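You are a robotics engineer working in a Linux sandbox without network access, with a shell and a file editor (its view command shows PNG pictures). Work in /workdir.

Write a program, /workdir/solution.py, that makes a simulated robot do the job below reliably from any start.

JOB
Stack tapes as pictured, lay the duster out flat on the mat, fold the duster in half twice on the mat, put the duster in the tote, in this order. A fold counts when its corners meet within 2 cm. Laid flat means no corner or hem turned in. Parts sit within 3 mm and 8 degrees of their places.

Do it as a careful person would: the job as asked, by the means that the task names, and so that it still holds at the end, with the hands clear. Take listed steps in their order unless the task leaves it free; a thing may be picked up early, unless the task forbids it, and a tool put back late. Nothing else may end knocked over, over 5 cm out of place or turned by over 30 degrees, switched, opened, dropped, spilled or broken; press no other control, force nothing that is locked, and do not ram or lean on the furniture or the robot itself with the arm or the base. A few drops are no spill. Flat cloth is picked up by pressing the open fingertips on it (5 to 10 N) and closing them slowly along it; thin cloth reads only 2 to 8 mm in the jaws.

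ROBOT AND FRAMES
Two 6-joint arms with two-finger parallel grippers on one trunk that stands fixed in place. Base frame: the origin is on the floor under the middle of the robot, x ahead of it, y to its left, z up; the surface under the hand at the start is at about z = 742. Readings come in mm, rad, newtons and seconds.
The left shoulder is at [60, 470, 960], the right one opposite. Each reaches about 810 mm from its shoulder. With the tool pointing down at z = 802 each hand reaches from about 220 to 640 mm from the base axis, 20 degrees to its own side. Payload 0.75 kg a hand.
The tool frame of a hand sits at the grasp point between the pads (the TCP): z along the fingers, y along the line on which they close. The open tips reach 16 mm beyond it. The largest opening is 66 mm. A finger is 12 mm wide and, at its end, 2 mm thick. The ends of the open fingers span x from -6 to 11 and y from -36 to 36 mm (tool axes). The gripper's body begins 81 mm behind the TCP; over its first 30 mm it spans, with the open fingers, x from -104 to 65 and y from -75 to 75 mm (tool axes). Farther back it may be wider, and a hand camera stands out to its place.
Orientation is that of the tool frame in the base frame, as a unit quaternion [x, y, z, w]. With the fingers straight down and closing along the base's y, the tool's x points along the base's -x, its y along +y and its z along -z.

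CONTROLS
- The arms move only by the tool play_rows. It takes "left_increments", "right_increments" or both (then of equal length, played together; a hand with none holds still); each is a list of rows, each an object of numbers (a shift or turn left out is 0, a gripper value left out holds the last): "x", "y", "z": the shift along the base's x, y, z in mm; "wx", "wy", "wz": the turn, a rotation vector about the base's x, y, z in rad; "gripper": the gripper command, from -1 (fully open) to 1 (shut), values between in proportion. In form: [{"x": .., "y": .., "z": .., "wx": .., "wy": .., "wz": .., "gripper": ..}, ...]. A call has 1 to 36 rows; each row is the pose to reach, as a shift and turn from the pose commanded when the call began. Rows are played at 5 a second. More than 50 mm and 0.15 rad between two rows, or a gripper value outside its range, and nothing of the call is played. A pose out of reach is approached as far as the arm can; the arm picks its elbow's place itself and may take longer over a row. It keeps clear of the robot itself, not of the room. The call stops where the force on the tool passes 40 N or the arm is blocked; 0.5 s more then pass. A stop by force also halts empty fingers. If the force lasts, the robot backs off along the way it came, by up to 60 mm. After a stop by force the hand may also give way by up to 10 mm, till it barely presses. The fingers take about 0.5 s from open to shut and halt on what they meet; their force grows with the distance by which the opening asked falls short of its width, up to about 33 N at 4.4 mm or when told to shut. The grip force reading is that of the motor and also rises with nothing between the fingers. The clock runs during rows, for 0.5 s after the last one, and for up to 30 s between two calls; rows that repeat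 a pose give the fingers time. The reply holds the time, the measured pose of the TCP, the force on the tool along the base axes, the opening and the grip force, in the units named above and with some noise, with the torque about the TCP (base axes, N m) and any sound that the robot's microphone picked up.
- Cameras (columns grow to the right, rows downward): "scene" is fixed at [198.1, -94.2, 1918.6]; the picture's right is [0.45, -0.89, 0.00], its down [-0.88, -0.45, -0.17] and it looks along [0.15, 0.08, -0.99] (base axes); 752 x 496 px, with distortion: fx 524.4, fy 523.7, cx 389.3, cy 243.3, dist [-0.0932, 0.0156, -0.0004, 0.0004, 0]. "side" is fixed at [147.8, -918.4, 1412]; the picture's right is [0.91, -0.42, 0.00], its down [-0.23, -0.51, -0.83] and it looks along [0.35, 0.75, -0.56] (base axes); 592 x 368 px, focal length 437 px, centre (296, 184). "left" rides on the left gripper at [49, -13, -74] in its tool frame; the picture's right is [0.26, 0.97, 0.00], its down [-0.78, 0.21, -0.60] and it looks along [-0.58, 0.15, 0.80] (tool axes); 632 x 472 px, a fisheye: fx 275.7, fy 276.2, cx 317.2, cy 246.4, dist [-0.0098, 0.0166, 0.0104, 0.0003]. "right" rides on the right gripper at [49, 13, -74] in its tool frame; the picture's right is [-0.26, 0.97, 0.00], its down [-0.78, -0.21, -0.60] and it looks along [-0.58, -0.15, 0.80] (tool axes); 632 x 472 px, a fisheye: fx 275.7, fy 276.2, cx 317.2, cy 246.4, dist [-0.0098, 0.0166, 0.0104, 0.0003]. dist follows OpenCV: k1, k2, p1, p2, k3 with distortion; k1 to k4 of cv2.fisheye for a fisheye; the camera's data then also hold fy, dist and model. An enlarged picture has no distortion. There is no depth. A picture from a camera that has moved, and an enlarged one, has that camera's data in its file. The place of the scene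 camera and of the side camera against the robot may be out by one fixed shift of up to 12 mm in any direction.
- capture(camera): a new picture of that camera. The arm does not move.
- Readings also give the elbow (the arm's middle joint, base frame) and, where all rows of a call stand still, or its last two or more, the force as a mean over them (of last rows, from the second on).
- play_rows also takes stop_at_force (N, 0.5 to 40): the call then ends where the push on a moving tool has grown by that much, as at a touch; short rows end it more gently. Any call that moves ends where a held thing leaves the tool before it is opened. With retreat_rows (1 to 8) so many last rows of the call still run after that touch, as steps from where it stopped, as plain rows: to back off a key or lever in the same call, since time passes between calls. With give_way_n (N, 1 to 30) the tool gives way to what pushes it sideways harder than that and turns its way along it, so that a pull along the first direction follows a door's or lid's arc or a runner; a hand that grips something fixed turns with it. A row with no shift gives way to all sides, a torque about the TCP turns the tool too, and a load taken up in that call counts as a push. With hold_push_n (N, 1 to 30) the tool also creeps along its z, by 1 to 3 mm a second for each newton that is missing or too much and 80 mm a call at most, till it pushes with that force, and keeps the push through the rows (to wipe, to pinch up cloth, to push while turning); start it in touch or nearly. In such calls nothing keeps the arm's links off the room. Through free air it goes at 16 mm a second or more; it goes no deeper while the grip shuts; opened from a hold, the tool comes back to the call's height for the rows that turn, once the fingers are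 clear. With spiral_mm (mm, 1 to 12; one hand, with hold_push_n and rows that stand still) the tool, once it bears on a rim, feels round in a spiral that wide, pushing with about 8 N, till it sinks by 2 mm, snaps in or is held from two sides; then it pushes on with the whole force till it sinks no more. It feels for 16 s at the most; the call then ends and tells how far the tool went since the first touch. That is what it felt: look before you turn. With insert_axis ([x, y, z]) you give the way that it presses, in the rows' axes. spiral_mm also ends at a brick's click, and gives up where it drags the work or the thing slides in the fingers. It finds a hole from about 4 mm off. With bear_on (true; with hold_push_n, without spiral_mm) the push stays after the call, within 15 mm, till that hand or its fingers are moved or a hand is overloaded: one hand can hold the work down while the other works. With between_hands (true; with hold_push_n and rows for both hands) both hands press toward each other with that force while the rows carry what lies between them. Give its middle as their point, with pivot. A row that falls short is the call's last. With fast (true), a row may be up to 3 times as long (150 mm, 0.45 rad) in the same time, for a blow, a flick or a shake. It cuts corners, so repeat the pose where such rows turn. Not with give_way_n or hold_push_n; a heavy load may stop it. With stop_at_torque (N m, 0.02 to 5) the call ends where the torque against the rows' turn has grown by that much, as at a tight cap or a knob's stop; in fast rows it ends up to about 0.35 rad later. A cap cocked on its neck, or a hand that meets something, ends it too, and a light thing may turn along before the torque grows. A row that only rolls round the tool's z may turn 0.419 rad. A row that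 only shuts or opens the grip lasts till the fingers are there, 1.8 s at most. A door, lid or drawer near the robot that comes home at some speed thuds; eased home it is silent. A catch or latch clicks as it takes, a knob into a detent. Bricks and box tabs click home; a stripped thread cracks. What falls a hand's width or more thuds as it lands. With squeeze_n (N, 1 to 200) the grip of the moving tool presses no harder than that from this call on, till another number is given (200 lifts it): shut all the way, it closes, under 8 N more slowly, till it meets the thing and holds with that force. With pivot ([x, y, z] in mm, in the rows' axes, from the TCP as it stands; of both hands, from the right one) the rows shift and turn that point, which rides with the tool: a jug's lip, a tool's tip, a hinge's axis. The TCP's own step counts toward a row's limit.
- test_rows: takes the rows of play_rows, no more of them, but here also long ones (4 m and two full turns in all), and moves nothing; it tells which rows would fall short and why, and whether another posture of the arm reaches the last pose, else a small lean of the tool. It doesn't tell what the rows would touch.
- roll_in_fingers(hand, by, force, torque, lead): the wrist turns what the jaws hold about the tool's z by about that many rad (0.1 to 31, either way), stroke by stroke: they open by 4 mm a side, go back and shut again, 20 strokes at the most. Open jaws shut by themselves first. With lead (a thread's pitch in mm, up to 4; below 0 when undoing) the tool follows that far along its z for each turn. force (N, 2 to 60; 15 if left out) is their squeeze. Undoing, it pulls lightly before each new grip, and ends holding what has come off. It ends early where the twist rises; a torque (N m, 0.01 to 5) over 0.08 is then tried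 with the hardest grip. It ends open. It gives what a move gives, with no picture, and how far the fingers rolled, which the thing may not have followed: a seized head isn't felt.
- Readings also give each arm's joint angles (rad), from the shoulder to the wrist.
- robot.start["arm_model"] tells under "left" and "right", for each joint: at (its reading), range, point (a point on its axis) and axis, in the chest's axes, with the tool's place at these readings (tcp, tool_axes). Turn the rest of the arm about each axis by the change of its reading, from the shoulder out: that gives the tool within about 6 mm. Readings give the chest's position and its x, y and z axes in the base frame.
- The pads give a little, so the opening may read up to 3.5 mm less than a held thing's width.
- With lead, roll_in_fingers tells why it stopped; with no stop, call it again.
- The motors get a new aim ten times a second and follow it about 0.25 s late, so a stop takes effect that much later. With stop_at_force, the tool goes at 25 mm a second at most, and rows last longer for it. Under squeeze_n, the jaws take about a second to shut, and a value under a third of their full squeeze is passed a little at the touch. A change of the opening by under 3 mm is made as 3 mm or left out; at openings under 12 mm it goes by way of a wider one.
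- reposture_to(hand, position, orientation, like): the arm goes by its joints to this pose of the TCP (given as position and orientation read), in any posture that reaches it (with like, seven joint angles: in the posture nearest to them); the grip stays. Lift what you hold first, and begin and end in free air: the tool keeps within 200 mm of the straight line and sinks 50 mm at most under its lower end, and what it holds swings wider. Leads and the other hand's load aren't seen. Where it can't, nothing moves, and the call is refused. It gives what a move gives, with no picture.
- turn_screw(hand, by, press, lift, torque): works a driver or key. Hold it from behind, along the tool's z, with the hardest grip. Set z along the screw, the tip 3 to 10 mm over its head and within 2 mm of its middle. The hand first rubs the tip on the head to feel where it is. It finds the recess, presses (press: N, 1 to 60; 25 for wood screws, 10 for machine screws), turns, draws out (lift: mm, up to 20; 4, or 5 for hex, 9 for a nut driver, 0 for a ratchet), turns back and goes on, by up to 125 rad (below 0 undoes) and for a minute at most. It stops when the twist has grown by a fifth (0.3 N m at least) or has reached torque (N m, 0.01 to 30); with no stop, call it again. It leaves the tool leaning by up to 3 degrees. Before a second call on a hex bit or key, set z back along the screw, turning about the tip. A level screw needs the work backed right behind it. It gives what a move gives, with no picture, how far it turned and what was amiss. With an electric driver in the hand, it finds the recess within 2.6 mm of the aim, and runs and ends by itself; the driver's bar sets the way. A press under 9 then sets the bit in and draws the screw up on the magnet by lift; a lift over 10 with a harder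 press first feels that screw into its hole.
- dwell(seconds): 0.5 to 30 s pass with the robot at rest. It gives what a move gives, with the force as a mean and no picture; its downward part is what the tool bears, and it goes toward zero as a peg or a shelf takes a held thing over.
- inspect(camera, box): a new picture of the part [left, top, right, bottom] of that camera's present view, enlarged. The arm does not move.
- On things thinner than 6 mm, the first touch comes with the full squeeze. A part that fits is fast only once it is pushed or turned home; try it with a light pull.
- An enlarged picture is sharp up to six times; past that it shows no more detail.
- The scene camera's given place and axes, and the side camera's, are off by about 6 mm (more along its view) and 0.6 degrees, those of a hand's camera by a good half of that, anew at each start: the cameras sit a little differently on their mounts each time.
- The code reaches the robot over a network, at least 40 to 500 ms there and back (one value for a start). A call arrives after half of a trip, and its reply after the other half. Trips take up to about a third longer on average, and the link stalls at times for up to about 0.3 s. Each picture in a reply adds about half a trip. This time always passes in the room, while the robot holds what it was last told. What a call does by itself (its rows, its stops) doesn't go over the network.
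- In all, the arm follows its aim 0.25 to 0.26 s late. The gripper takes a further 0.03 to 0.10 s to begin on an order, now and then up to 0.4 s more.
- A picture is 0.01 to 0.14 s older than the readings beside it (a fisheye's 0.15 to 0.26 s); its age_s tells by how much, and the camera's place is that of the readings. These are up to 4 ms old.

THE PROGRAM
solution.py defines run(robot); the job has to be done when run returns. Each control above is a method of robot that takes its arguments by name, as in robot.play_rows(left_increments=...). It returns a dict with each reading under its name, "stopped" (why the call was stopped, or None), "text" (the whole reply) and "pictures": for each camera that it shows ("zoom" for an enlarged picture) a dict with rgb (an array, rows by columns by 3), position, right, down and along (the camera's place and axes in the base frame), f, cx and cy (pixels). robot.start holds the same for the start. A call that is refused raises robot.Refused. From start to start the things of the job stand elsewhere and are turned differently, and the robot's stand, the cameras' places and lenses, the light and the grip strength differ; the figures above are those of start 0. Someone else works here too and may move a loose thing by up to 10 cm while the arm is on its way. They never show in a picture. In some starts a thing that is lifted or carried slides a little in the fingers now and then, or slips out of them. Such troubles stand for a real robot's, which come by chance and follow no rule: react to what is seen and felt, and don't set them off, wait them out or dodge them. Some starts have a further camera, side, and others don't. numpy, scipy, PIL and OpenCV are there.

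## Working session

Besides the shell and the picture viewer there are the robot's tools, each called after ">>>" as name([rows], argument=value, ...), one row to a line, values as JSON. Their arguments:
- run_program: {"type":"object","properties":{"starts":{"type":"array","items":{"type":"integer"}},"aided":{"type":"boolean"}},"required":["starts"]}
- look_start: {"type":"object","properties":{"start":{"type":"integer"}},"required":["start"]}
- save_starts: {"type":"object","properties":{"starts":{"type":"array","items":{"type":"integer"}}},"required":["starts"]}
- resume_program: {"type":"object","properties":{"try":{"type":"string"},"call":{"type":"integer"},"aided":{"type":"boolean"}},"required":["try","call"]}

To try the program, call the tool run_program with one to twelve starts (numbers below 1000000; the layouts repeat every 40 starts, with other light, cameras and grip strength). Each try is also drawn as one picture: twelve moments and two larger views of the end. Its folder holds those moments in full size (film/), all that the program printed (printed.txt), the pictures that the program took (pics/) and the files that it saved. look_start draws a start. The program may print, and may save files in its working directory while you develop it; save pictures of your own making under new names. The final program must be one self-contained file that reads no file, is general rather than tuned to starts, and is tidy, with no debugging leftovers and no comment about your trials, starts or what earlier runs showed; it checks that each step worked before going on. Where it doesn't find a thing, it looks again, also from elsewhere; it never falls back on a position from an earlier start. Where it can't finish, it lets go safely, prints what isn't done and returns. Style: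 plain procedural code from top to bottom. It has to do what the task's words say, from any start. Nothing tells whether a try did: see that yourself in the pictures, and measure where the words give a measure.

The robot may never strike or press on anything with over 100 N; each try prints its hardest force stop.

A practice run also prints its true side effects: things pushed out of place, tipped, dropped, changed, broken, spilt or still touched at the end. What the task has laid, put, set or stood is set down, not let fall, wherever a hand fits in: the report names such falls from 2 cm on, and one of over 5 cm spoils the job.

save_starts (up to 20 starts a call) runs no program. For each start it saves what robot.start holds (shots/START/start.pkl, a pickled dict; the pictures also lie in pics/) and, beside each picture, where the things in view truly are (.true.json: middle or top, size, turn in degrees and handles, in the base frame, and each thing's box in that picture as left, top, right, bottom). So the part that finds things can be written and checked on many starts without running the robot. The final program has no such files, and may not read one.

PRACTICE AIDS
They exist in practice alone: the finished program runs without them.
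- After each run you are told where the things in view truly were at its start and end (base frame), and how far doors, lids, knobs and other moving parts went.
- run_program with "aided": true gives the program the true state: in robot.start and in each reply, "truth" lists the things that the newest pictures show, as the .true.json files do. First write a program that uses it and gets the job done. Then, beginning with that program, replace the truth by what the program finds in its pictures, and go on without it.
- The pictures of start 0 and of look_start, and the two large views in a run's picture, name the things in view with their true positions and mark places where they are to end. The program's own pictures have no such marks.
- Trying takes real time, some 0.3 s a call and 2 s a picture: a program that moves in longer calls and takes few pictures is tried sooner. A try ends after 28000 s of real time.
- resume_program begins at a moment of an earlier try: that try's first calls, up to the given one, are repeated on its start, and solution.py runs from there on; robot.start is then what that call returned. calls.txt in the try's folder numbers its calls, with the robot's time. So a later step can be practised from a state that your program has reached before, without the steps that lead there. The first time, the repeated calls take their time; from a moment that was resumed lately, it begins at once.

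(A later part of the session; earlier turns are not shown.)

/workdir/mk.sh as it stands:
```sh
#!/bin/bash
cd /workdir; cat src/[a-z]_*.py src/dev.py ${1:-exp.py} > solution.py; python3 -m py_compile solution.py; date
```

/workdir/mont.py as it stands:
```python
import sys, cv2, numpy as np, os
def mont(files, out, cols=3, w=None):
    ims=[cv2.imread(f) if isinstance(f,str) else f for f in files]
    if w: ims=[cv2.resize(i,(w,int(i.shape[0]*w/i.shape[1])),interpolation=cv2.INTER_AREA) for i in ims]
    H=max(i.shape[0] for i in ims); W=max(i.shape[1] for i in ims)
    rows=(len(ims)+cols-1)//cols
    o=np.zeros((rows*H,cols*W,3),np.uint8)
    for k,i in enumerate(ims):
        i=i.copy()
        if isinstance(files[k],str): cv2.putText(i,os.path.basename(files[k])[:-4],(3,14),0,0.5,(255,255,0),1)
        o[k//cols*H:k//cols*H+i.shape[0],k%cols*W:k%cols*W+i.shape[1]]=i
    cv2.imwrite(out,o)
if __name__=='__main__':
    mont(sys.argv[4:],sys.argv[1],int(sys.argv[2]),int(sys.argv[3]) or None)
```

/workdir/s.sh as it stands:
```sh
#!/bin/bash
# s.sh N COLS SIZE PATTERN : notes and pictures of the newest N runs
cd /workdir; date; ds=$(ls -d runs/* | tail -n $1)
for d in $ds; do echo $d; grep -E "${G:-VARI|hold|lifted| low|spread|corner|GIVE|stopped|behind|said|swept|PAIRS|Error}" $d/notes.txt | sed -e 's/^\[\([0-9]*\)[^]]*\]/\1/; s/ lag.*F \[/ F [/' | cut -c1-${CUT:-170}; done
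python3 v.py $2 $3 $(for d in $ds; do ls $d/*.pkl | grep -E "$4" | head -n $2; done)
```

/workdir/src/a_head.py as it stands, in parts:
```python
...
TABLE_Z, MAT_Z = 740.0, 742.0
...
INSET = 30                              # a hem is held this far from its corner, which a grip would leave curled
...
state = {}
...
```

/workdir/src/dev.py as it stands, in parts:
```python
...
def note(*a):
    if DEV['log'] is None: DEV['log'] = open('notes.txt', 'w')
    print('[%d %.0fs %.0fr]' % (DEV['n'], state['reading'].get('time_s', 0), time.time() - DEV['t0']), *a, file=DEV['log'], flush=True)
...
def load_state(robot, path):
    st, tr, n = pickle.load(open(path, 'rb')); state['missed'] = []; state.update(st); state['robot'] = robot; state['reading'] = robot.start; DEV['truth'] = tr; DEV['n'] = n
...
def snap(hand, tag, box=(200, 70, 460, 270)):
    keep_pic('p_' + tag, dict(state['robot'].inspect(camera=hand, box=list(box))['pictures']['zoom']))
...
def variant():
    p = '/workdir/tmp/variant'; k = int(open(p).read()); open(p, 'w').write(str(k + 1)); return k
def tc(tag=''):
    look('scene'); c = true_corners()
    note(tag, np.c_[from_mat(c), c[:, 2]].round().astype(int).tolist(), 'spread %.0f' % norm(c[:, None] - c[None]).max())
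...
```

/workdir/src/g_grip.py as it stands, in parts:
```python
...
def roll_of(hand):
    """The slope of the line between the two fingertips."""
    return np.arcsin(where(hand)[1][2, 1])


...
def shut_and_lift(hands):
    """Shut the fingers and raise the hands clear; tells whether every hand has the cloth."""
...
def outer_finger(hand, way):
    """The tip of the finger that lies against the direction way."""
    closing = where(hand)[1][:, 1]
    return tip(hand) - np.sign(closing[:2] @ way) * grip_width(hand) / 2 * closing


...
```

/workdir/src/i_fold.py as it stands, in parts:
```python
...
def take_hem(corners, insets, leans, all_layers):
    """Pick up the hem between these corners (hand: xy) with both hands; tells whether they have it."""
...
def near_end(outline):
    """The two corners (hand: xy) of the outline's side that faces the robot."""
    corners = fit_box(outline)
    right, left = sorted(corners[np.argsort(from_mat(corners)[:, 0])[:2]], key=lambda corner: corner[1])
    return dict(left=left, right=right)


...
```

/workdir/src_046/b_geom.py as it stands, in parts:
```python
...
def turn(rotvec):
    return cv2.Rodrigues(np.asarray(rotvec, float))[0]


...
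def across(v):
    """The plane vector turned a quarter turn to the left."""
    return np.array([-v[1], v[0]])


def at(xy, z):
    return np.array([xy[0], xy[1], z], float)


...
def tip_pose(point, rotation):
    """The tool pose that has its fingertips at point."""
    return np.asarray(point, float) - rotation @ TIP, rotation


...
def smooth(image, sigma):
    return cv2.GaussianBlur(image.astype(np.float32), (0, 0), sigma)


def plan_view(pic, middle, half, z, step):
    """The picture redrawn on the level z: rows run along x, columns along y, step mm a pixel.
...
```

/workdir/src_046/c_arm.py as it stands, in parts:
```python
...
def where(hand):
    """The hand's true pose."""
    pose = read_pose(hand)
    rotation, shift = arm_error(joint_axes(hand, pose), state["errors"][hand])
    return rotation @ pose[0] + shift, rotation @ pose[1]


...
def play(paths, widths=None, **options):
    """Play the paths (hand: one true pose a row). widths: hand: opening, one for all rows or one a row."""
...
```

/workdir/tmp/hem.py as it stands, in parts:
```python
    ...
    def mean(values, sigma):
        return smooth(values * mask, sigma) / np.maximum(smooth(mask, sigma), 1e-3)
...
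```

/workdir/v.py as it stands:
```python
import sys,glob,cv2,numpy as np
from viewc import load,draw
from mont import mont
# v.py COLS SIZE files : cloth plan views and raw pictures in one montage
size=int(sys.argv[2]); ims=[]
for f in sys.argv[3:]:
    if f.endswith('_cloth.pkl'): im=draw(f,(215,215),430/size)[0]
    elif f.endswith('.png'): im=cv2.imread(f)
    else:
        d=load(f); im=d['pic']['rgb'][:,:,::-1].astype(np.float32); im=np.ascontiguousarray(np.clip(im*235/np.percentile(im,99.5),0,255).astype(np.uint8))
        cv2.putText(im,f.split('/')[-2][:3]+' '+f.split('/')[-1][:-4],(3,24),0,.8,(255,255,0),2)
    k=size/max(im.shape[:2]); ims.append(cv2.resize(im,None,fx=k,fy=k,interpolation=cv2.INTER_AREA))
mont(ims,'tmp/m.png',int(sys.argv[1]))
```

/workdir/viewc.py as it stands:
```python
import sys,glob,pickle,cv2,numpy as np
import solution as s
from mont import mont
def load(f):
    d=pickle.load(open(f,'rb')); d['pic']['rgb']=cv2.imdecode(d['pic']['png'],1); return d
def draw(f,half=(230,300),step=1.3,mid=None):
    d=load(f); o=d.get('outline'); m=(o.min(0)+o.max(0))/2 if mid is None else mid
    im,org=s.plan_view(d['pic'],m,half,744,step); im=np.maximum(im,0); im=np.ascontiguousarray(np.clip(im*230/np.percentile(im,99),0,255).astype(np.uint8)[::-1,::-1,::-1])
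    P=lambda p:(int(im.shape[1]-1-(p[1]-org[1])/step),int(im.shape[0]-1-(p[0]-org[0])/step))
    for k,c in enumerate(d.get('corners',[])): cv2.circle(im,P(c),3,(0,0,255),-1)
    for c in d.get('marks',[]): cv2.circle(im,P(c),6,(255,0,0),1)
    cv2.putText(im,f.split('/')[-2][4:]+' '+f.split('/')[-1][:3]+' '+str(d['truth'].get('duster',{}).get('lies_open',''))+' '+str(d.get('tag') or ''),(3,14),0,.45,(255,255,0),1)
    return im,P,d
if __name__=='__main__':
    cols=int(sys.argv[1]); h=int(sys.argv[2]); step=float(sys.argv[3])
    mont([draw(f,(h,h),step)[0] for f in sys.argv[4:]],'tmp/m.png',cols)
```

View /workdir/tmp/m.png

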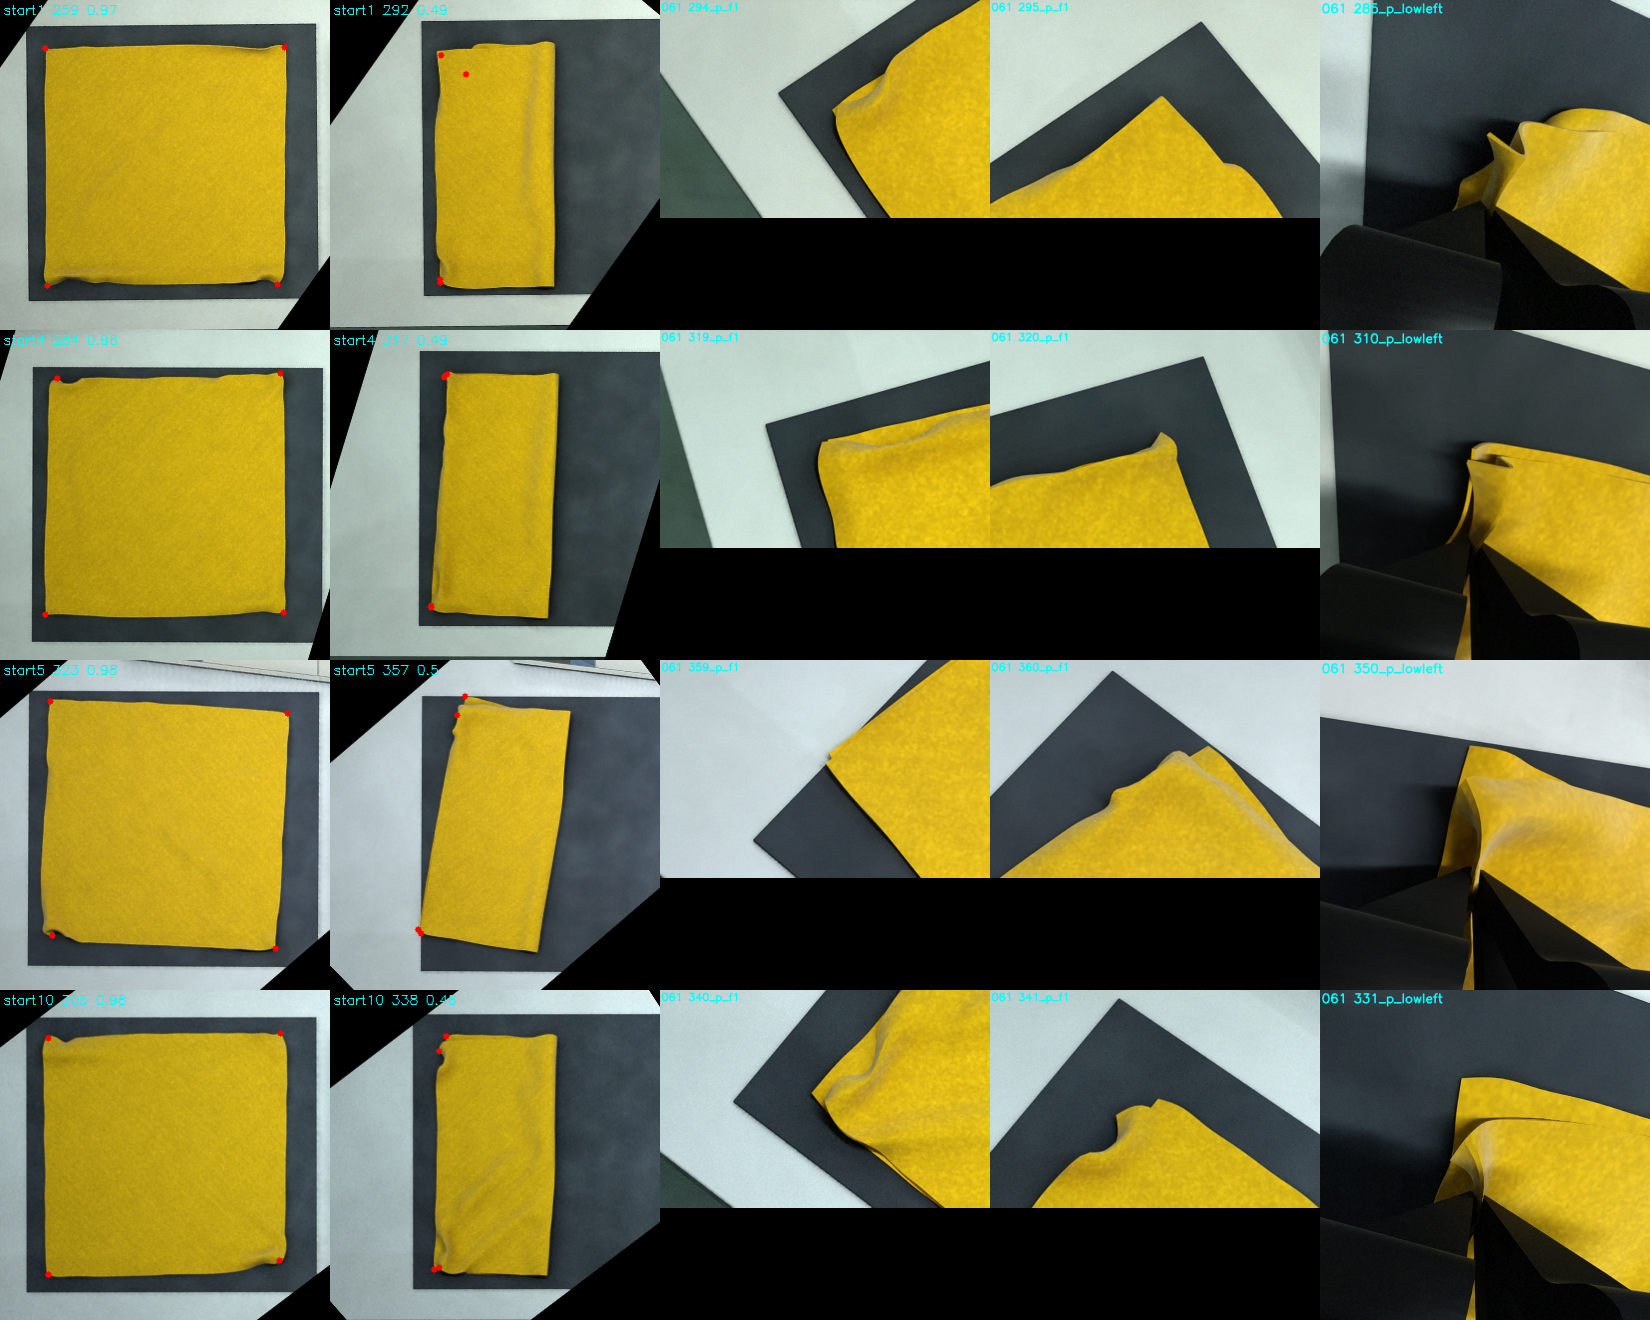

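```bash
cd /workdir && for s in 4 1; do echo == $s; tail -n 32 runs/061_start$s/notes.txt | grep -v " bed " | sed -e 's/ lag.*F \[/ F [/' | cut -c1-180; done; python3 v.py 6 280 $(for s in 1 4 5 10; do d=runs/061_start$s;  ls $d/*p_lowleft.pkl | tail -1; ls $d/*p_a.pkl $d/*p_b.pkl;  ls $d/*_cloth.pkl | tail -n 2 | head -1;  ls $d/*p_f2.pkl | head -1; ls $d/*_cloth.pkl | tail -n 1; done)
```

```text
== 4
[333 691s 721r] corner left [5.3 0.4]
[334 691s 723r] corner right [ 2.6 -2.4]
[334 691s 723r] hold {'left': (29.1, 32.3), 'right': (29.8, 16.3)}
[340 703s 742r] swept {'left': ['4/-0.2', '4/-0.1', '19/0.0', '21/0.2', '21/0.1', '28/0.2'], 'right': ['1/-0.1', '4/-0.0', '19/0.2', '21/-0.2', '26/0.0', '27/-0.0']}
[342 711s 762r] lifted left tip [331.1 125.9 780.9] F [2.4, -4.3, -5.8] w 2.9 gf 7.0
[342 711s 762r] lifted right tip [324.   19.8 778.7] F [4.2, 7.0, -5.9] w 3.6 gf 32.9
[343 711s 764r] held [[-133, 165, 772], [-138, 168, 788], [144, 148, 757], [147, 146, 753]] spread 288
[347 718s 783r] corner left [ 36.8 -13. ]
[348 718s 786r] corner right [36.6 -1. ]
[349 718s 788r] mid [[-128, 163, 829], [-129, 166, 834], [9, 152, 755], [14, 149, 751]] spread 166
[352 726s 801r] low [-1.3 -2.2  1.4] left tip [450.8 101.7 758.4] F [-7.4, 3.6, 2.9] w 2.9 gf 7.3
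[353 726s 802r] low [-0.3 -1.2  1.1] right tip [444.7  -1.4 758.1] F [-6.9, -4.8, 2.1] w 3.6 gf 33.2
[357 732s 812r] released [[-4, 139, 766], [18, 141, 769], [12, 153, 748], [15, 151, 745]] spread 31
[367 748s 849r] ironed [[27, 147, 746], [37, 145, 745], [16, 157, 743], [14, 151, 743]] spread 24
[370 754s 852r] fold2 True
[374 764s 858r] cloth open 0.27 0.28 [[27, 147, 746], [37, 145, 745], [16, 157, 743], [14, 151, 743]]
[374 764s 858r] folded? open 0.266 sides [168.5 163.4 163.3 159.3] gaps [ 3.   4.3 10.   3.5] stray 7.9 at [[-136.0, 5.0], [32.0, -7.0], [35.0, 156.0], [-128.0, 164.0]]
[374 764s 858r] F2 ok True
[375 764s 859r] F2 [[27, 147, 746], [37, 145, 745], [16, 157, 743], [14, 151, 743]] spread 24
[377 764s 861r] take {'right': ([-51.0, 8.0], 86, 0.08)} all
[381 777s 866r] near [ 0.6 -0.2  4.8] right tip [415.1  -5.5 746.8] F [-8.0, -9.6, 7.3] w 35.7 gf 0.0
[391 792s 892r] stopped: stopped in row 2 (right hand): the held thing left the tool; the commanded pose is now the measured one
[393 797s 898r] swept {'right': ['3/-0.0', '5/-0.1', '10/-0.1', '16/0.3', '23/0.1', '26/0.1']}
[395 805s 914r] lifted right tip [413.1   6.4 766.1] F [1.5, 0.8, -4.9] w 2.2 gf 6.2
[396 805s 916r] held [[33, 142, 746], [40, 143, 744], [16, 157, 743], [15, 150, 743]] spread 28
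[398 810s 927r] rim [[95, -180, 746], [94, -173, 743], [-14, -47, 743], [-22, -53, 745]] spread 173
[402 821s 942r] tote True
[405 824s 945r] cloth open 0.27 0.28 [[104, -256, 752], [102, -243, 750], [-13, -152, 743], [-21, -162, 745]]
[406 824s 946r] END [[104, -256, 752], [102, -243, 750], [-13, -152, 743], [-21, -162, 745]] spread 157
== 1
[308 508s 518r] corner left [5. 2.]
[309 508s 519r] corner right [2. 4.]
[309 508s 519r] hold {'left': (28.1, 34.6), 'right': (29.9, 8.1)}
[315 518s 540r] swept {'left': ['4/0.1', '6/0.1', '14/0.1', '21/0.2', '25/0.3', '27/0.1'], 'right': ['0/-0.1', '12/0.1', '15/0.1', '18/0.2', '22/0.3', '28/0.0']}
[317 526s 551r] lifted left tip [309.   72.8 780.9] F [0.7, -4.1, -5.1] w 2.0 gf 27.7
[317 526s 551r] lifted right tip [311.3 -31.  779.9] F [3.8, 7.2, -5.7] w 3.9 gf 9.0
[318 526s 552r] held [[-169, 156, 743], [-161, 160, 777], [134, 162, 750], [109, 130, 743]] spread 303
[322 532s 563r] corner left [ 31.7 -14.6]
[323 532s 564r] corner right [ 42.8 -14.9]
[324 532s 565r] mid [[-151, 21, 743], [-136, 158, 830], [18, 157, 743], [30, 151, 743]] spread 223
[327 537s 576r] low [ 0.2 -1.1 -0. ] left tip [448.1  59.4 757. ] F [-6.4, 1.5, 3.1] w 2.0 gf 27.7
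[328 537s 577r] low [-1.4  2.9  0.3] right tip [456.4 -44.1 757.3] F [-8.9, -2.3, 2.2] w 3.9 gf 8.3
[332 542s 586r] released [[-118, 28, 763], [5, 150, 772], [18, 157, 743], [30, 152, 743]] spread 194
[342 554s 613r] ironed [[-79, 40, 754], [49, 171, 756], [16, 169, 743], [30, 152, 743]] spread 183
[345 558s 615r] fold2 True
[349 567s 620r] cloth open 0.27 0.27 [[-79, 40, 754], [49, 171, 756], [16, 169, 743], [30, 152, 743]]
[349 567s 620r] folded? open 0.270 sides [171.3 167.2 157.6 167.8] gaps [17.9  6.7 11.5  2.3] stray 15.2 at [[-116.0, 175.0], [-107.0, 4.0], [60.0, 11.0], [52.0, 168.0]]
[349 567s 620r] F2 ok True
[350 567s 621r] F2 [[-79, 40, 754], [49, 171, 756], [16, 169, 743], [30, 152, 743]] spread 183
[353 567s 623r] take {'right': ([-24.0, 16.0], 93, 0.0)} all
[357 576s 628r] near [-0.4  1.3  5.2] right tip [430.6 -45.4 747.2] F [-7.5, -9.2, 9.8] w 35.1 gf 0.1
[368 590s 653r] stopped: stopped in row 2 (right hand): the held thing left the tool; the commanded pose is now the measured one
[369 592s 655r] swept {'right': ['4/0.0', '8/-0.1', '12/0.2', '17/-0.1', '20/-0.0', '26/0.6']}
[371 595s 661r] lifted right tip [426.4 -32.9 768.3] F [0.9, 1.2, -4.7] w 2.7 gf 27.7
[372 595s 662r] held [[-78, 57, 764], [52, 162, 760], [27, 169, 743], [30, 148, 743]] spread 167
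[374 600s 671r] rim [[25, -173, 780], [118, -174, 747], [96, -167, 743], [95, -197, 741]] spread 99
[378 609s 689r] tote True
[381 611s 691r] cloth open 0.26 0.27 [[113, -260, 756], [120, -254, 759], [98, -241, 745], [95, -265, 745]]
[382 611s 692r] END [[113, -260, 756], [120, -254, 759], [98, -241, 745], [95, -265, 745]] spread 31
```

View /workdir/tmp/m.png

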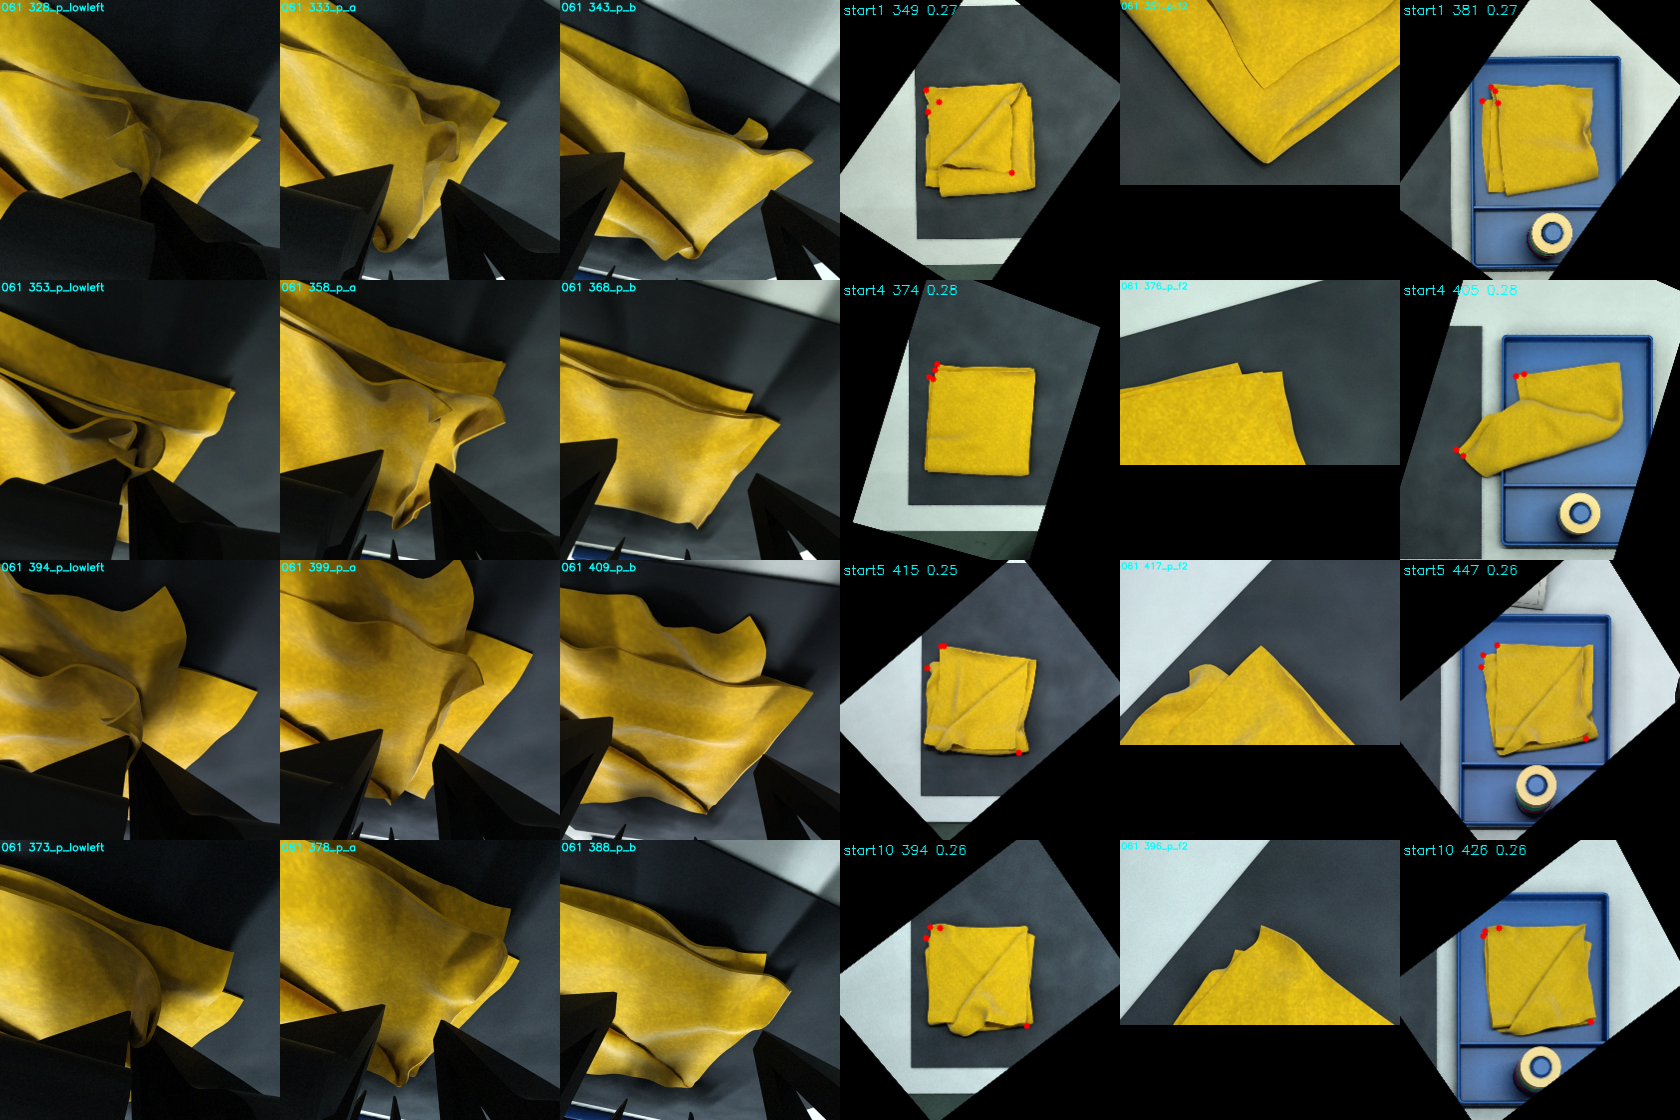

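```bash
cd /workdir && cp -r src src_061 && cat > exp.py <<'E'
def sweep2(inward, span, roll0, roll1, push, steps=6, end=12):
    starts = {hand: (outer_finger(hand, way), where(hand)[1]) for hand, way in inward.items()}
    trace = {hand: [] for hand in inward}
    for share in np.arange(0, steps + 1) / steps:
        opening, paths = span + share * (end - span), {}
        for hand, way in inward.items():
            start, rotation = starts[hand]
            rolled = turn(at(-(roll0 + roll1 * share) * across(way), 0)) @ rotation
            outer = at(start[:2] + share * (span - end + 4) * way, outer_finger(hand, way)[2])
            paths[hand] = [tip_pose(outer + np.sign(rolled[:2, 1] @ way) * opening / 2 * rolled[:, 1], rolled)] * 3
        play(paths, {hand: opening for hand in inward}, hold_push_n=push, insert_axis=[0, 0, -1])
        for hand, way in inward.items(): d = outer_finger(hand, way) - starts[hand][0]; trace[hand].append('%.0f/%.1f/%.0f' % (d[:2] @ way, d[2], np.degrees(roll_of(hand))))
        if round(share * steps) in (0, 2, 3, 4, 6): snap('left', 's', (190, 110, 450, 310))
    note('swept', trace)
    return shut_and_lift(inward)
@guarded
def run(robot):
    global GRIP_SPAN, sweep_up
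    load_state(robot, '/workdir/runs/061_start1/292_state.pkl'); o = pickle.load(open('/workdir/runs/061_start1/292_cloth.pkl', 'rb'))['outline']
    v = variant(); span, r0, r1, push = [(36, 0, 0.15, 4), (56, 0, 0.15, 4), (44, 0.1, 0.05, 8), (36, 0.15, 0.0, 10)][v]
    note('VARIANT', v, span, r0, r1, push)
    GRIP_SPAN = span
    sweep_up = lambda inward: sweep2(inward, span, r0, r1, push)
    take_hem(near_end(o), dict(left=INSET - 2, right=8), dict(left=0.48, right=0.56), True)
    snap('left', 'l', (190, 110, 450, 310)); tc('held')
E
echo 0 > tmp/variant; ./mk.sh
```

```text
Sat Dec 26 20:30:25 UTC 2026
```

>>> resume_program(try="061_start1", call=292, aided=true)

```text
start 1: the program ran to its end; ended at 529 s after 31 calls; force stops 0; side effects: duster is still touched; picture: runs/062_start1/film.png
truly, at the start (base frame, mm): black tape roll middle [525.0, 412.0, 749.0], turned 58.0 degrees; red tape roll middle [343.0, 210.0, 749.0], turned 155.0 degrees; green tape roll middle [319.0, 369.0, 749.0], turned -18.0 degrees; yellow tape roll middle [419.0, 346.0, 749.0], turned -157.0 degrees; duster middle [616.0, 268.0, 756.0], its own corners [[679.0, 279.0, 741.0], [691.0, 197.0, 753.0], [553.0, 296.0, 741.0], [586.0, 368.0, 741.0]], 26% lying open; mat top [468.0, -68.0, 742.0], turned -90.0 degrees; tote top [513.0, -403.0, 744.0], turned -90.0 degrees; tote middle [468.0, -403.0, 782.0], turned -90.0 degrees
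truly, at the end (base frame, mm): black tape roll middle [353.0, -403.0, 753.0], turned -41.0 degrees; red tape roll middle [351.0, -402.0, 772.0], turned 92.0 degrees; green tape roll middle [352.0, -402.0, 791.0], turned -111.0 degrees; yellow tape roll middle [353.0, -402.0, 810.0], turned 116.0 degrees; duster middle [450.0, 27.0, 754.0], its own corners [[314.0, 98.0, 777.0], [314.0, 98.0, 787.0], [594.0, 102.0, 744.0], [577.0, 62.0, 743.0]], 46% lying open; mat top [468.0, -68.0, 742.0], turned -90.0 degrees; tote top [513.0, -403.0, 744.0], turned -90.0 degrees; tote middle [468.0, -403.0, 782.0], turned -90.0 degrees
```

>>> resume_program(try="061_start1", call=292, aided=true)

```text
start 1: the program ran to its end; ended at 525 s after 28 calls; force stops 0; side effects: duster is still touched; picture: runs/063_start1/film.png
truly, at the start (base frame, mm): black tape roll middle [525.0, 412.0, 749.0], turned 58.0 degrees; red tape roll middle [343.0, 210.0, 749.0], turned 155.0 degrees; green tape roll middle [319.0, 369.0, 749.0], turned -18.0 degrees; yellow tape roll middle [419.0, 346.0, 749.0], turned -157.0 degrees; duster middle [616.0, 268.0, 756.0], its own corners [[679.0, 279.0, 741.0], [691.0, 197.0, 753.0], [553.0, 296.0, 741.0], [586.0, 368.0, 741.0]], 26% lying open; mat top [468.0, -68.0, 742.0], turned -90.0 degrees; tote top [513.0, -403.0, 744.0], turned -90.0 degrees; tote middle [468.0, -403.0, 782.0], turned -90.0 degrees
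truly, at the end (base frame, mm): black tape roll middle [353.0, -403.0, 753.0], turned -41.0 degrees; red tape roll middle [351.0, -402.0, 772.0], turned 92.0 degrees; green tape roll middle [352.0, -402.0, 791.0], turned -111.0 degrees; yellow tape roll middle [353.0, -402.0, 810.0], turned 116.0 degrees; duster middle [458.0, 26.0, 755.0], its own corners [[346.0, 99.0, 777.0], [338.0, 98.0, 777.0], [602.0, 93.0, 751.0], [577.0, 62.0, 743.0]], 44% lying open; mat top [468.0, -68.0, 742.0], turned -90.0 degrees; tote top [513.0, -403.0, 744.0], turned -90.0 degrees; tote middle [468.0, -403.0, 782.0], turned -90.0 degrees
```

>>> resume_program(try="061_start1", call=292, aided=true)

```text
start 1: the program ran to its end; ended at 520 s after 28 calls; force stops 0; side effects: duster is still touched; picture: runs/064_start1/film.png
truly, at the start (base frame, mm): black tape roll middle [525.0, 412.0, 749.0], turned 58.0 degrees; red tape roll middle [343.0, 210.0, 749.0], turned 155.0 degrees; green tape roll middle [319.0, 369.0, 749.0], turned -18.0 degrees; yellow tape roll middle [419.0, 346.0, 749.0], turned -157.0 degrees; duster middle [616.0, 268.0, 756.0], its own corners [[679.0, 279.0, 741.0], [691.0, 197.0, 753.0], [553.0, 296.0, 741.0], [586.0, 368.0, 741.0]], 26% lying open; mat top [468.0, -68.0, 742.0], turned -90.0 degrees; tote top [513.0, -403.0, 744.0], turned -90.0 degrees; tote middle [468.0, -403.0, 782.0], turned -90.0 degrees
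truly, at the end (base frame, mm): black tape roll middle [353.0, -403.0, 753.0], turned -41.0 degrees; red tape roll middle [351.0, -402.0, 772.0], turned 92.0 degrees; green tape roll middle [352.0, -402.0, 791.0], turned -111.0 degrees; yellow tape roll middle [353.0, -402.0, 810.0], turned 116.0 degrees; duster middle [457.0, 25.0, 752.0], its own corners [[324.0, 97.0, 771.0], [323.0, 95.0, 777.0], [603.0, 93.0, 749.0], [577.0, 62.0, 743.0]], 44% lying open; mat top [468.0, -68.0, 742.0], turned -90.0 degrees; tote top [513.0, -403.0, 744.0], turned -90.0 degrees; tote middle [468.0, -403.0, 782.0], turned -90.0 degrees
```

>>> resume_program(try="061_start1", call=292, aided=true)

```text
start 1: the program ran to its end; ended at 527 s after 31 calls; force stops 0; side effects: duster is still touched; picture: runs/065_start1/film.png
truly, at the start (base frame, mm): black tape roll middle [525.0, 412.0, 749.0], turned 58.0 degrees; red tape roll middle [343.0, 210.0, 749.0], turned 155.0 degrees; green tape roll middle [319.0, 369.0, 749.0], turned -18.0 degrees; yellow tape roll middle [419.0, 346.0, 749.0], turned -157.0 degrees; duster middle [616.0, 268.0, 756.0], its own corners [[679.0, 279.0, 741.0], [691.0, 197.0, 753.0], [553.0, 296.0, 741.0], [586.0, 368.0, 741.0]], 26% lying open; mat top [468.0, -68.0, 742.0], turned -90.0 degrees; tote top [513.0, -403.0, 744.0], turned -90.0 degrees; tote middle [468.0, -403.0, 782.0], turned -90.0 degrees
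truly, at the end (base frame, mm): black tape roll middle [353.0, -403.0, 753.0], turned -41.0 degrees; red tape roll middle [351.0, -402.0, 772.0], turned 92.0 degrees; green tape roll middle [352.0, -402.0, 791.0], turned -111.0 degrees; yellow tape roll middle [353.0, -402.0, 810.0], turned 116.0 degrees; duster middle [454.0, 29.0, 751.0], its own corners [[303.0, 96.0, 743.0], [314.0, 100.0, 785.0], [597.0, 97.0, 744.0], [577.0, 62.0, 743.0]], 46% lying open; mat top [468.0, -68.0, 742.0], turned -90.0 degrees; tote top [513.0, -403.0, 744.0], turned -90.0 degrees; tote middle [468.0, -403.0, 782.0], turned -90.0 degrees
```

```bash
cd /workdir && G='VARI|hold|swept|held|lifted|bed|Error' CUT=260 ./s.sh 4 6 290 'p_[sl].pkl'
```

```text
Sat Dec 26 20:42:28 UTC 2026
runs/062_start1
292 VARIANT 0 36 0 0.15 4
301 bed {'left': ([3.0, -2.8, 2.4], 747.63, 749.09), 'right': ([3.7, -3.1, -2.7], 749.94, 748.07)}
303 bed {'left': ([4.6, -0.6, 2.4], 748.21, 748.41), 'right': ([0.2, -5.6, -2.0], 748.48, 748.93)}
307 hold {'left': (30.9, 34.9), 'right': (28.7, 7.1)}
319 swept {'left': ['-0/0.1/3', '3/-0.0/4', '9/0.3/6', '15/0.0/7', '18/0.2/8', '24/0.3/10', '26/0.2/11'], 'right': ['-0/-0.0/-2', '3/-0.2/-3', '8/-0.2/-5', '15/0.0/-7', '16/-0.1/-7', '27/0.2/-10', '29/0.2/-10']}
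321 lifted left tip [308.3  72.3 784.9] F [1.3, -5.0, -6.3] w 2.3 gf 27.7
321 lifted right tip [308.  -31.1 779.3] F [2.0, 7.3, -5.3] w 3.9 gf 9.8
323 held [[-154, 166, 777], [-154, 166, 787], [126, 170, 744], [109, 130, 743]] spread 283
runs/063_start1
292 VARIANT 1 56 0 0.15 4
301 bed {'left': ([3.0, -3.0, 1.5], 748.25, 749.7), 'right': ([3.7, -2.9, -1.3], 750.04, 748.35)}
304 hold {'left': (50.3, 33.9), 'right': (47.6, 6.8)}
316 swept {'left': ['0/-0.0/1', '6/-0.3/2', '12/-0.3/4', '25/-0.3/6', '35/-0.3/7', '43/-0.0/9', '47/-0.1/10'], 'right': ['-0/0.2/-2', '5/0.1/-3', '16/0.0/-5', '22/-0.2/-6', '38/0.1/-8', '41/0.2/-9', '45/-0.0/-10']}
318 lifted left tip [331.9  74.1 780.8] F [3.2, -5.1, -5.9] w 3.1 gf 28.4
318 lifted right tip [328.3 -28.7 779. ] F [4.7, 6.9, -4.7] w 4.3 gf 9.8
320 held [[-122, 167, 777], [-130, 166, 777], [134, 161, 751], [109, 130, 743]] spread 265
runs/064_start1
292 VARIANT 2 44 0.1 0.05 8
301 bed {'left': ([3.0, -2.8, 2.1], 747.76, 749.32), 'right': ([3.7, -3.1, -1.6], 749.87, 748.43)}
304 hold {'left': (36.6, 33.0), 'right': (37.1, 8.2)}
316 swept {'left': ['0/0.0/7', '1/0.1/8', '4/0.2/8', '18/0.1/9', '30/0.2/10', '34/0.5/10', '40/0.3/11'], 'right': ['0/-0.1/-7', '2/0.1/-8', '4/0.1/-9', '10/0.3/-9', '27/0.1/-10', '34/0.3/-10', '40/0.1/-11']}
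318 lifted left tip [319.3  72.  775.6] F [2.9, -7.0, -5.1] w 3.1 gf 27.9
318 lifted right tip [327.2 -33.2 778.7] F [3.0, 6.6, -6.0] w 3.1 gf 28.5
320 held [[-144, 165, 771], [-145, 163, 777], [135, 161, 749], [109, 130, 743]] spread 281
runs/065_start1
292 VARIANT 3 36 0.15 0.0 10
301 bed {'left': ([3.3, -2.7, 2.2], 747.89, 749.05), 'right': ([3.4, -2.9, -2.4], 749.51, 747.89)}
303 bed {'left': ([4.4, -0.4, 2.7], 748.18, 748.58), 'right': ([0.4, -5.2, -2.0], 748.61, 748.86)}
307 hold {'left': (31.3, 34.0), 'right': (30.5, 8.2)}
315 stopped: stopped in row 3 (left hand): the held thing left the tool; the commanded pose is now the measured one
319 swept {'left': ['-1/0.3/11', '0/0.2/11', '2/0.4/11', '9/0.2/11', '17/0.8/11', '22/0.2/11', '27/0.5/11'], 'right': ['0/-0.0/-10', '1/0.3/-11', '2/0.1/-10', '3/-0.1/-10', '13/0.3/-10', '20/0.1/-11', '20/0.1/-11']}
321 lifted left tip [311.2  71.8 781.1] F [1.2, -6.6, -4.9] w 2.3 gf 9.0
321 lifted right tip [309.2 -26.9 781.5] F [2.8, 7.5, -5.3] w 1.6 gf 28.1
323 held [[-165, 164, 743], [-154, 168, 785], [129, 165, 744], [109, 130, 743]] spread 294
```

View /workdir/tmp/m.png

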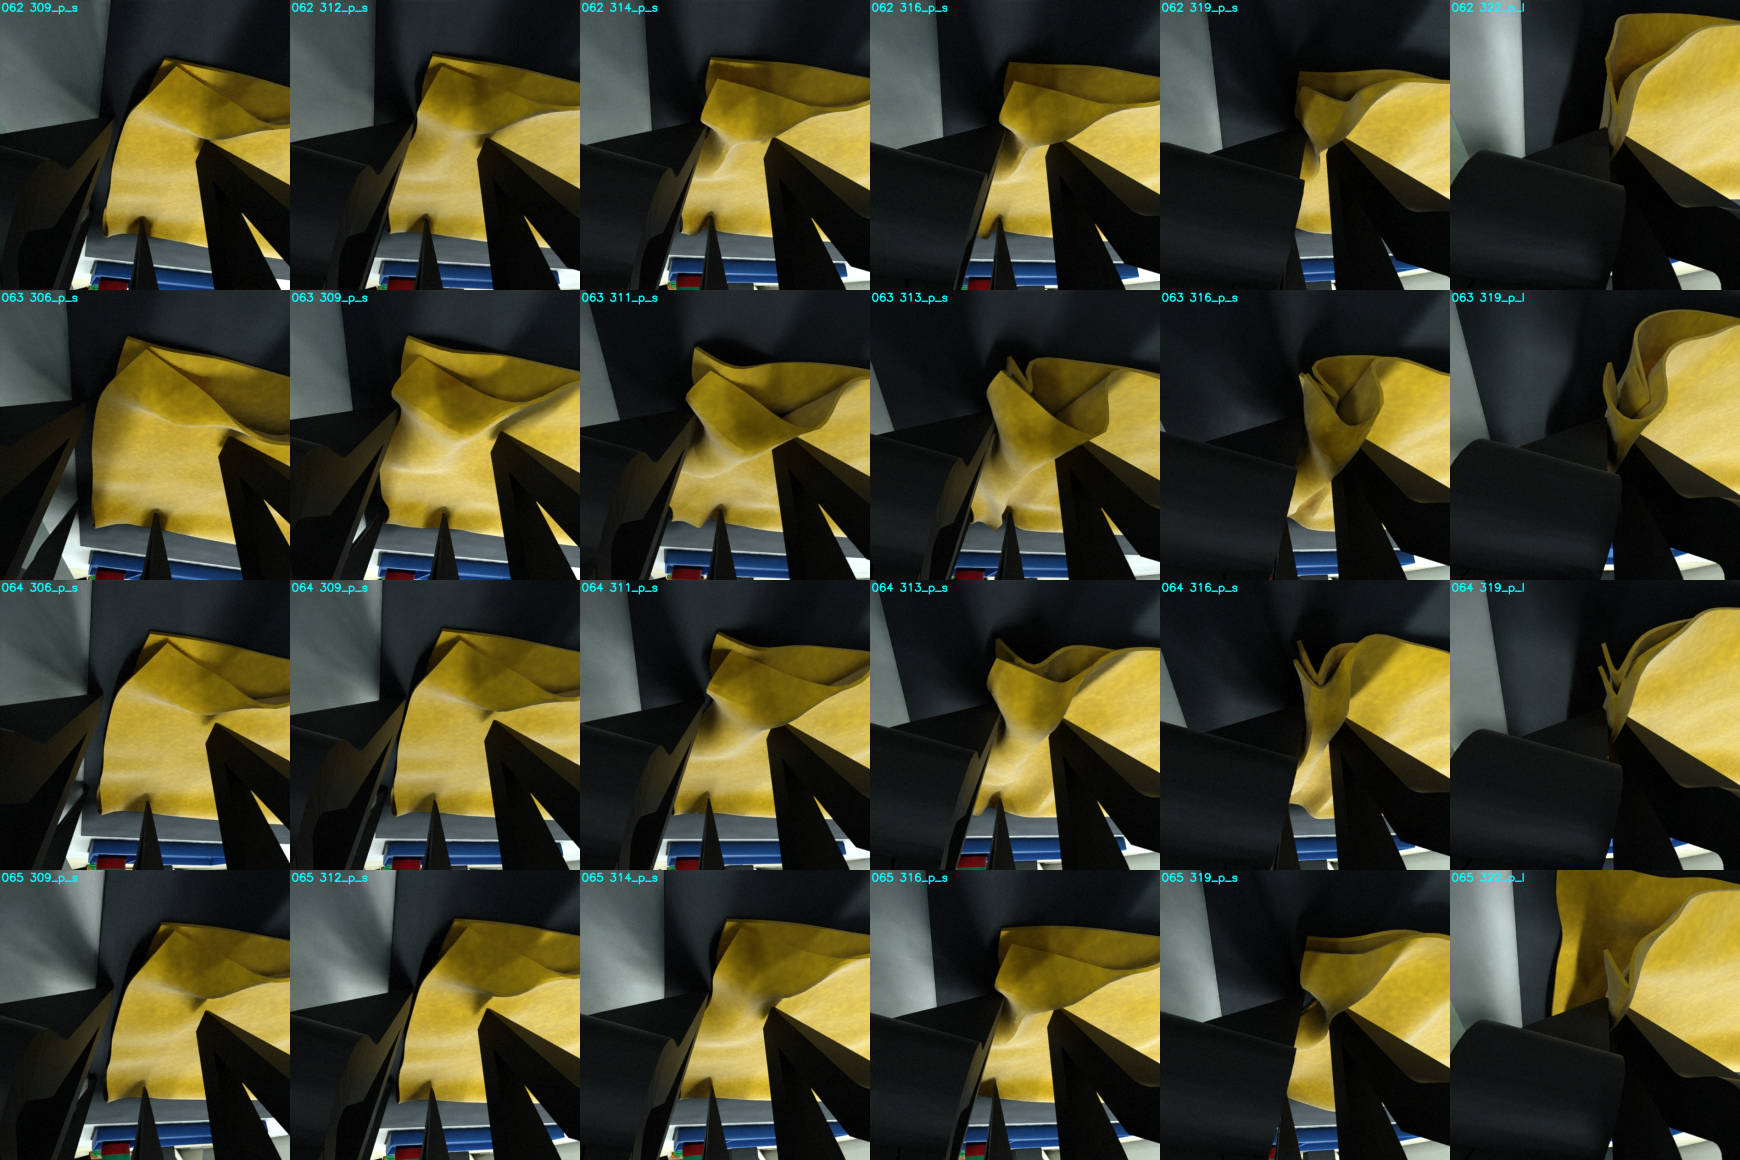

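```bash
cd /workdir && cat v.py | head -50; cat > tmp/lib.py <<'E'
import sys, glob, pickle
src = ''.join(open(f).read() for f in sorted(glob.glob('/workdir/src/[a-z]_*.py'))) + open('/workdir/src/dev.py').read()
exec(compile(src, 'src', 'exec'))
def note(*a): pass
def load(f):
    d = pickle.load(open(f, 'rb')); p = d['pic']; p['rgb'] = cv2.imdecode(p['png'], 1); state['mat'] = d['mat']; return d
E
cat > tmp/tex.py <<'E'
exec(open('/workdir/tmp/lib.py').read())
def weave(pic, middle, half, z=MAT_Z + 2, step=1.0):
    c, o = plan_view(pic, middle, half, z, step / 2)
    g = np.log(np.maximum(c[..., :2].sum(2), 0) + 5)
    g = cv2.resize(smooth(g, 1.2), None, fx=0.5, fy=0.5, interpolation=cv2.INTER_AREA)
    return np.clip(g - smooth(g, 3), -0.04, 0.04), o
d = load('/workdir/runs/061_start4/284_cloth.pkl'); print(d['pic']['rgb'].shape)
a, oa = weave(d['pic'], d['outline'].mean(0), 170)
ims = [a]
for n in (317, 374):
    e = load('/workdir/runs/061_start4/%d_cloth.pkl' % n); ims.append(weave(e['pic'], e['outline'].mean(0), 170, MAT_Z + 5)[0])
c = a[120:220, 120:220]
ims.append(cv2.resize(cv2.matchTemplate(a, c, cv2.TM_CCOEFF_NORMED), a.shape) * 0.04)
cv2.imwrite('/workdir/tmp/m.png', cv2.resize(np.clip(128 + 3000 * np.vstack([np.hstack(ims[:2]), np.hstack(ims[2:])]), 0, 255).astype(np.uint8), None, fx=2, fy=2))
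E
python3 tmp/tex.py
```

```text
import sys,glob,cv2,numpy as np
from viewc import load,draw
from mont import mont
# v.py COLS SIZE files : cloth plan views and raw pictures in one montage
size=int(sys.argv[2]); ims=[]
for f in sys.argv[3:]:
    if f.endswith('_cloth.pkl'): im=draw(f,(215,215),430/size)[0]
    elif f.endswith('.png'): im=cv2.imread(f)
    else:
        d=load(f); im=d['pic']['rgb'][:,:,::-1].astype(np.float32); im=np.ascontiguousarray(np.clip(im*235/np.percentile(im,99.5),0,255).astype(np.uint8))
        cv2.putText(im,f.split('/')[-2][:3]+' '+f.split('/')[-1][:-4],(3,24),0,.8,(255,255,0),2)
    k=size/max(im.shape[:2]); ims.append(cv2.resize(im,None,fx=k,fy=k,interpolation=cv2.INTER_AREA))
mont(ims,'tmp/m.png',int(sys.argv[1]))
(497, 752, 3)
```

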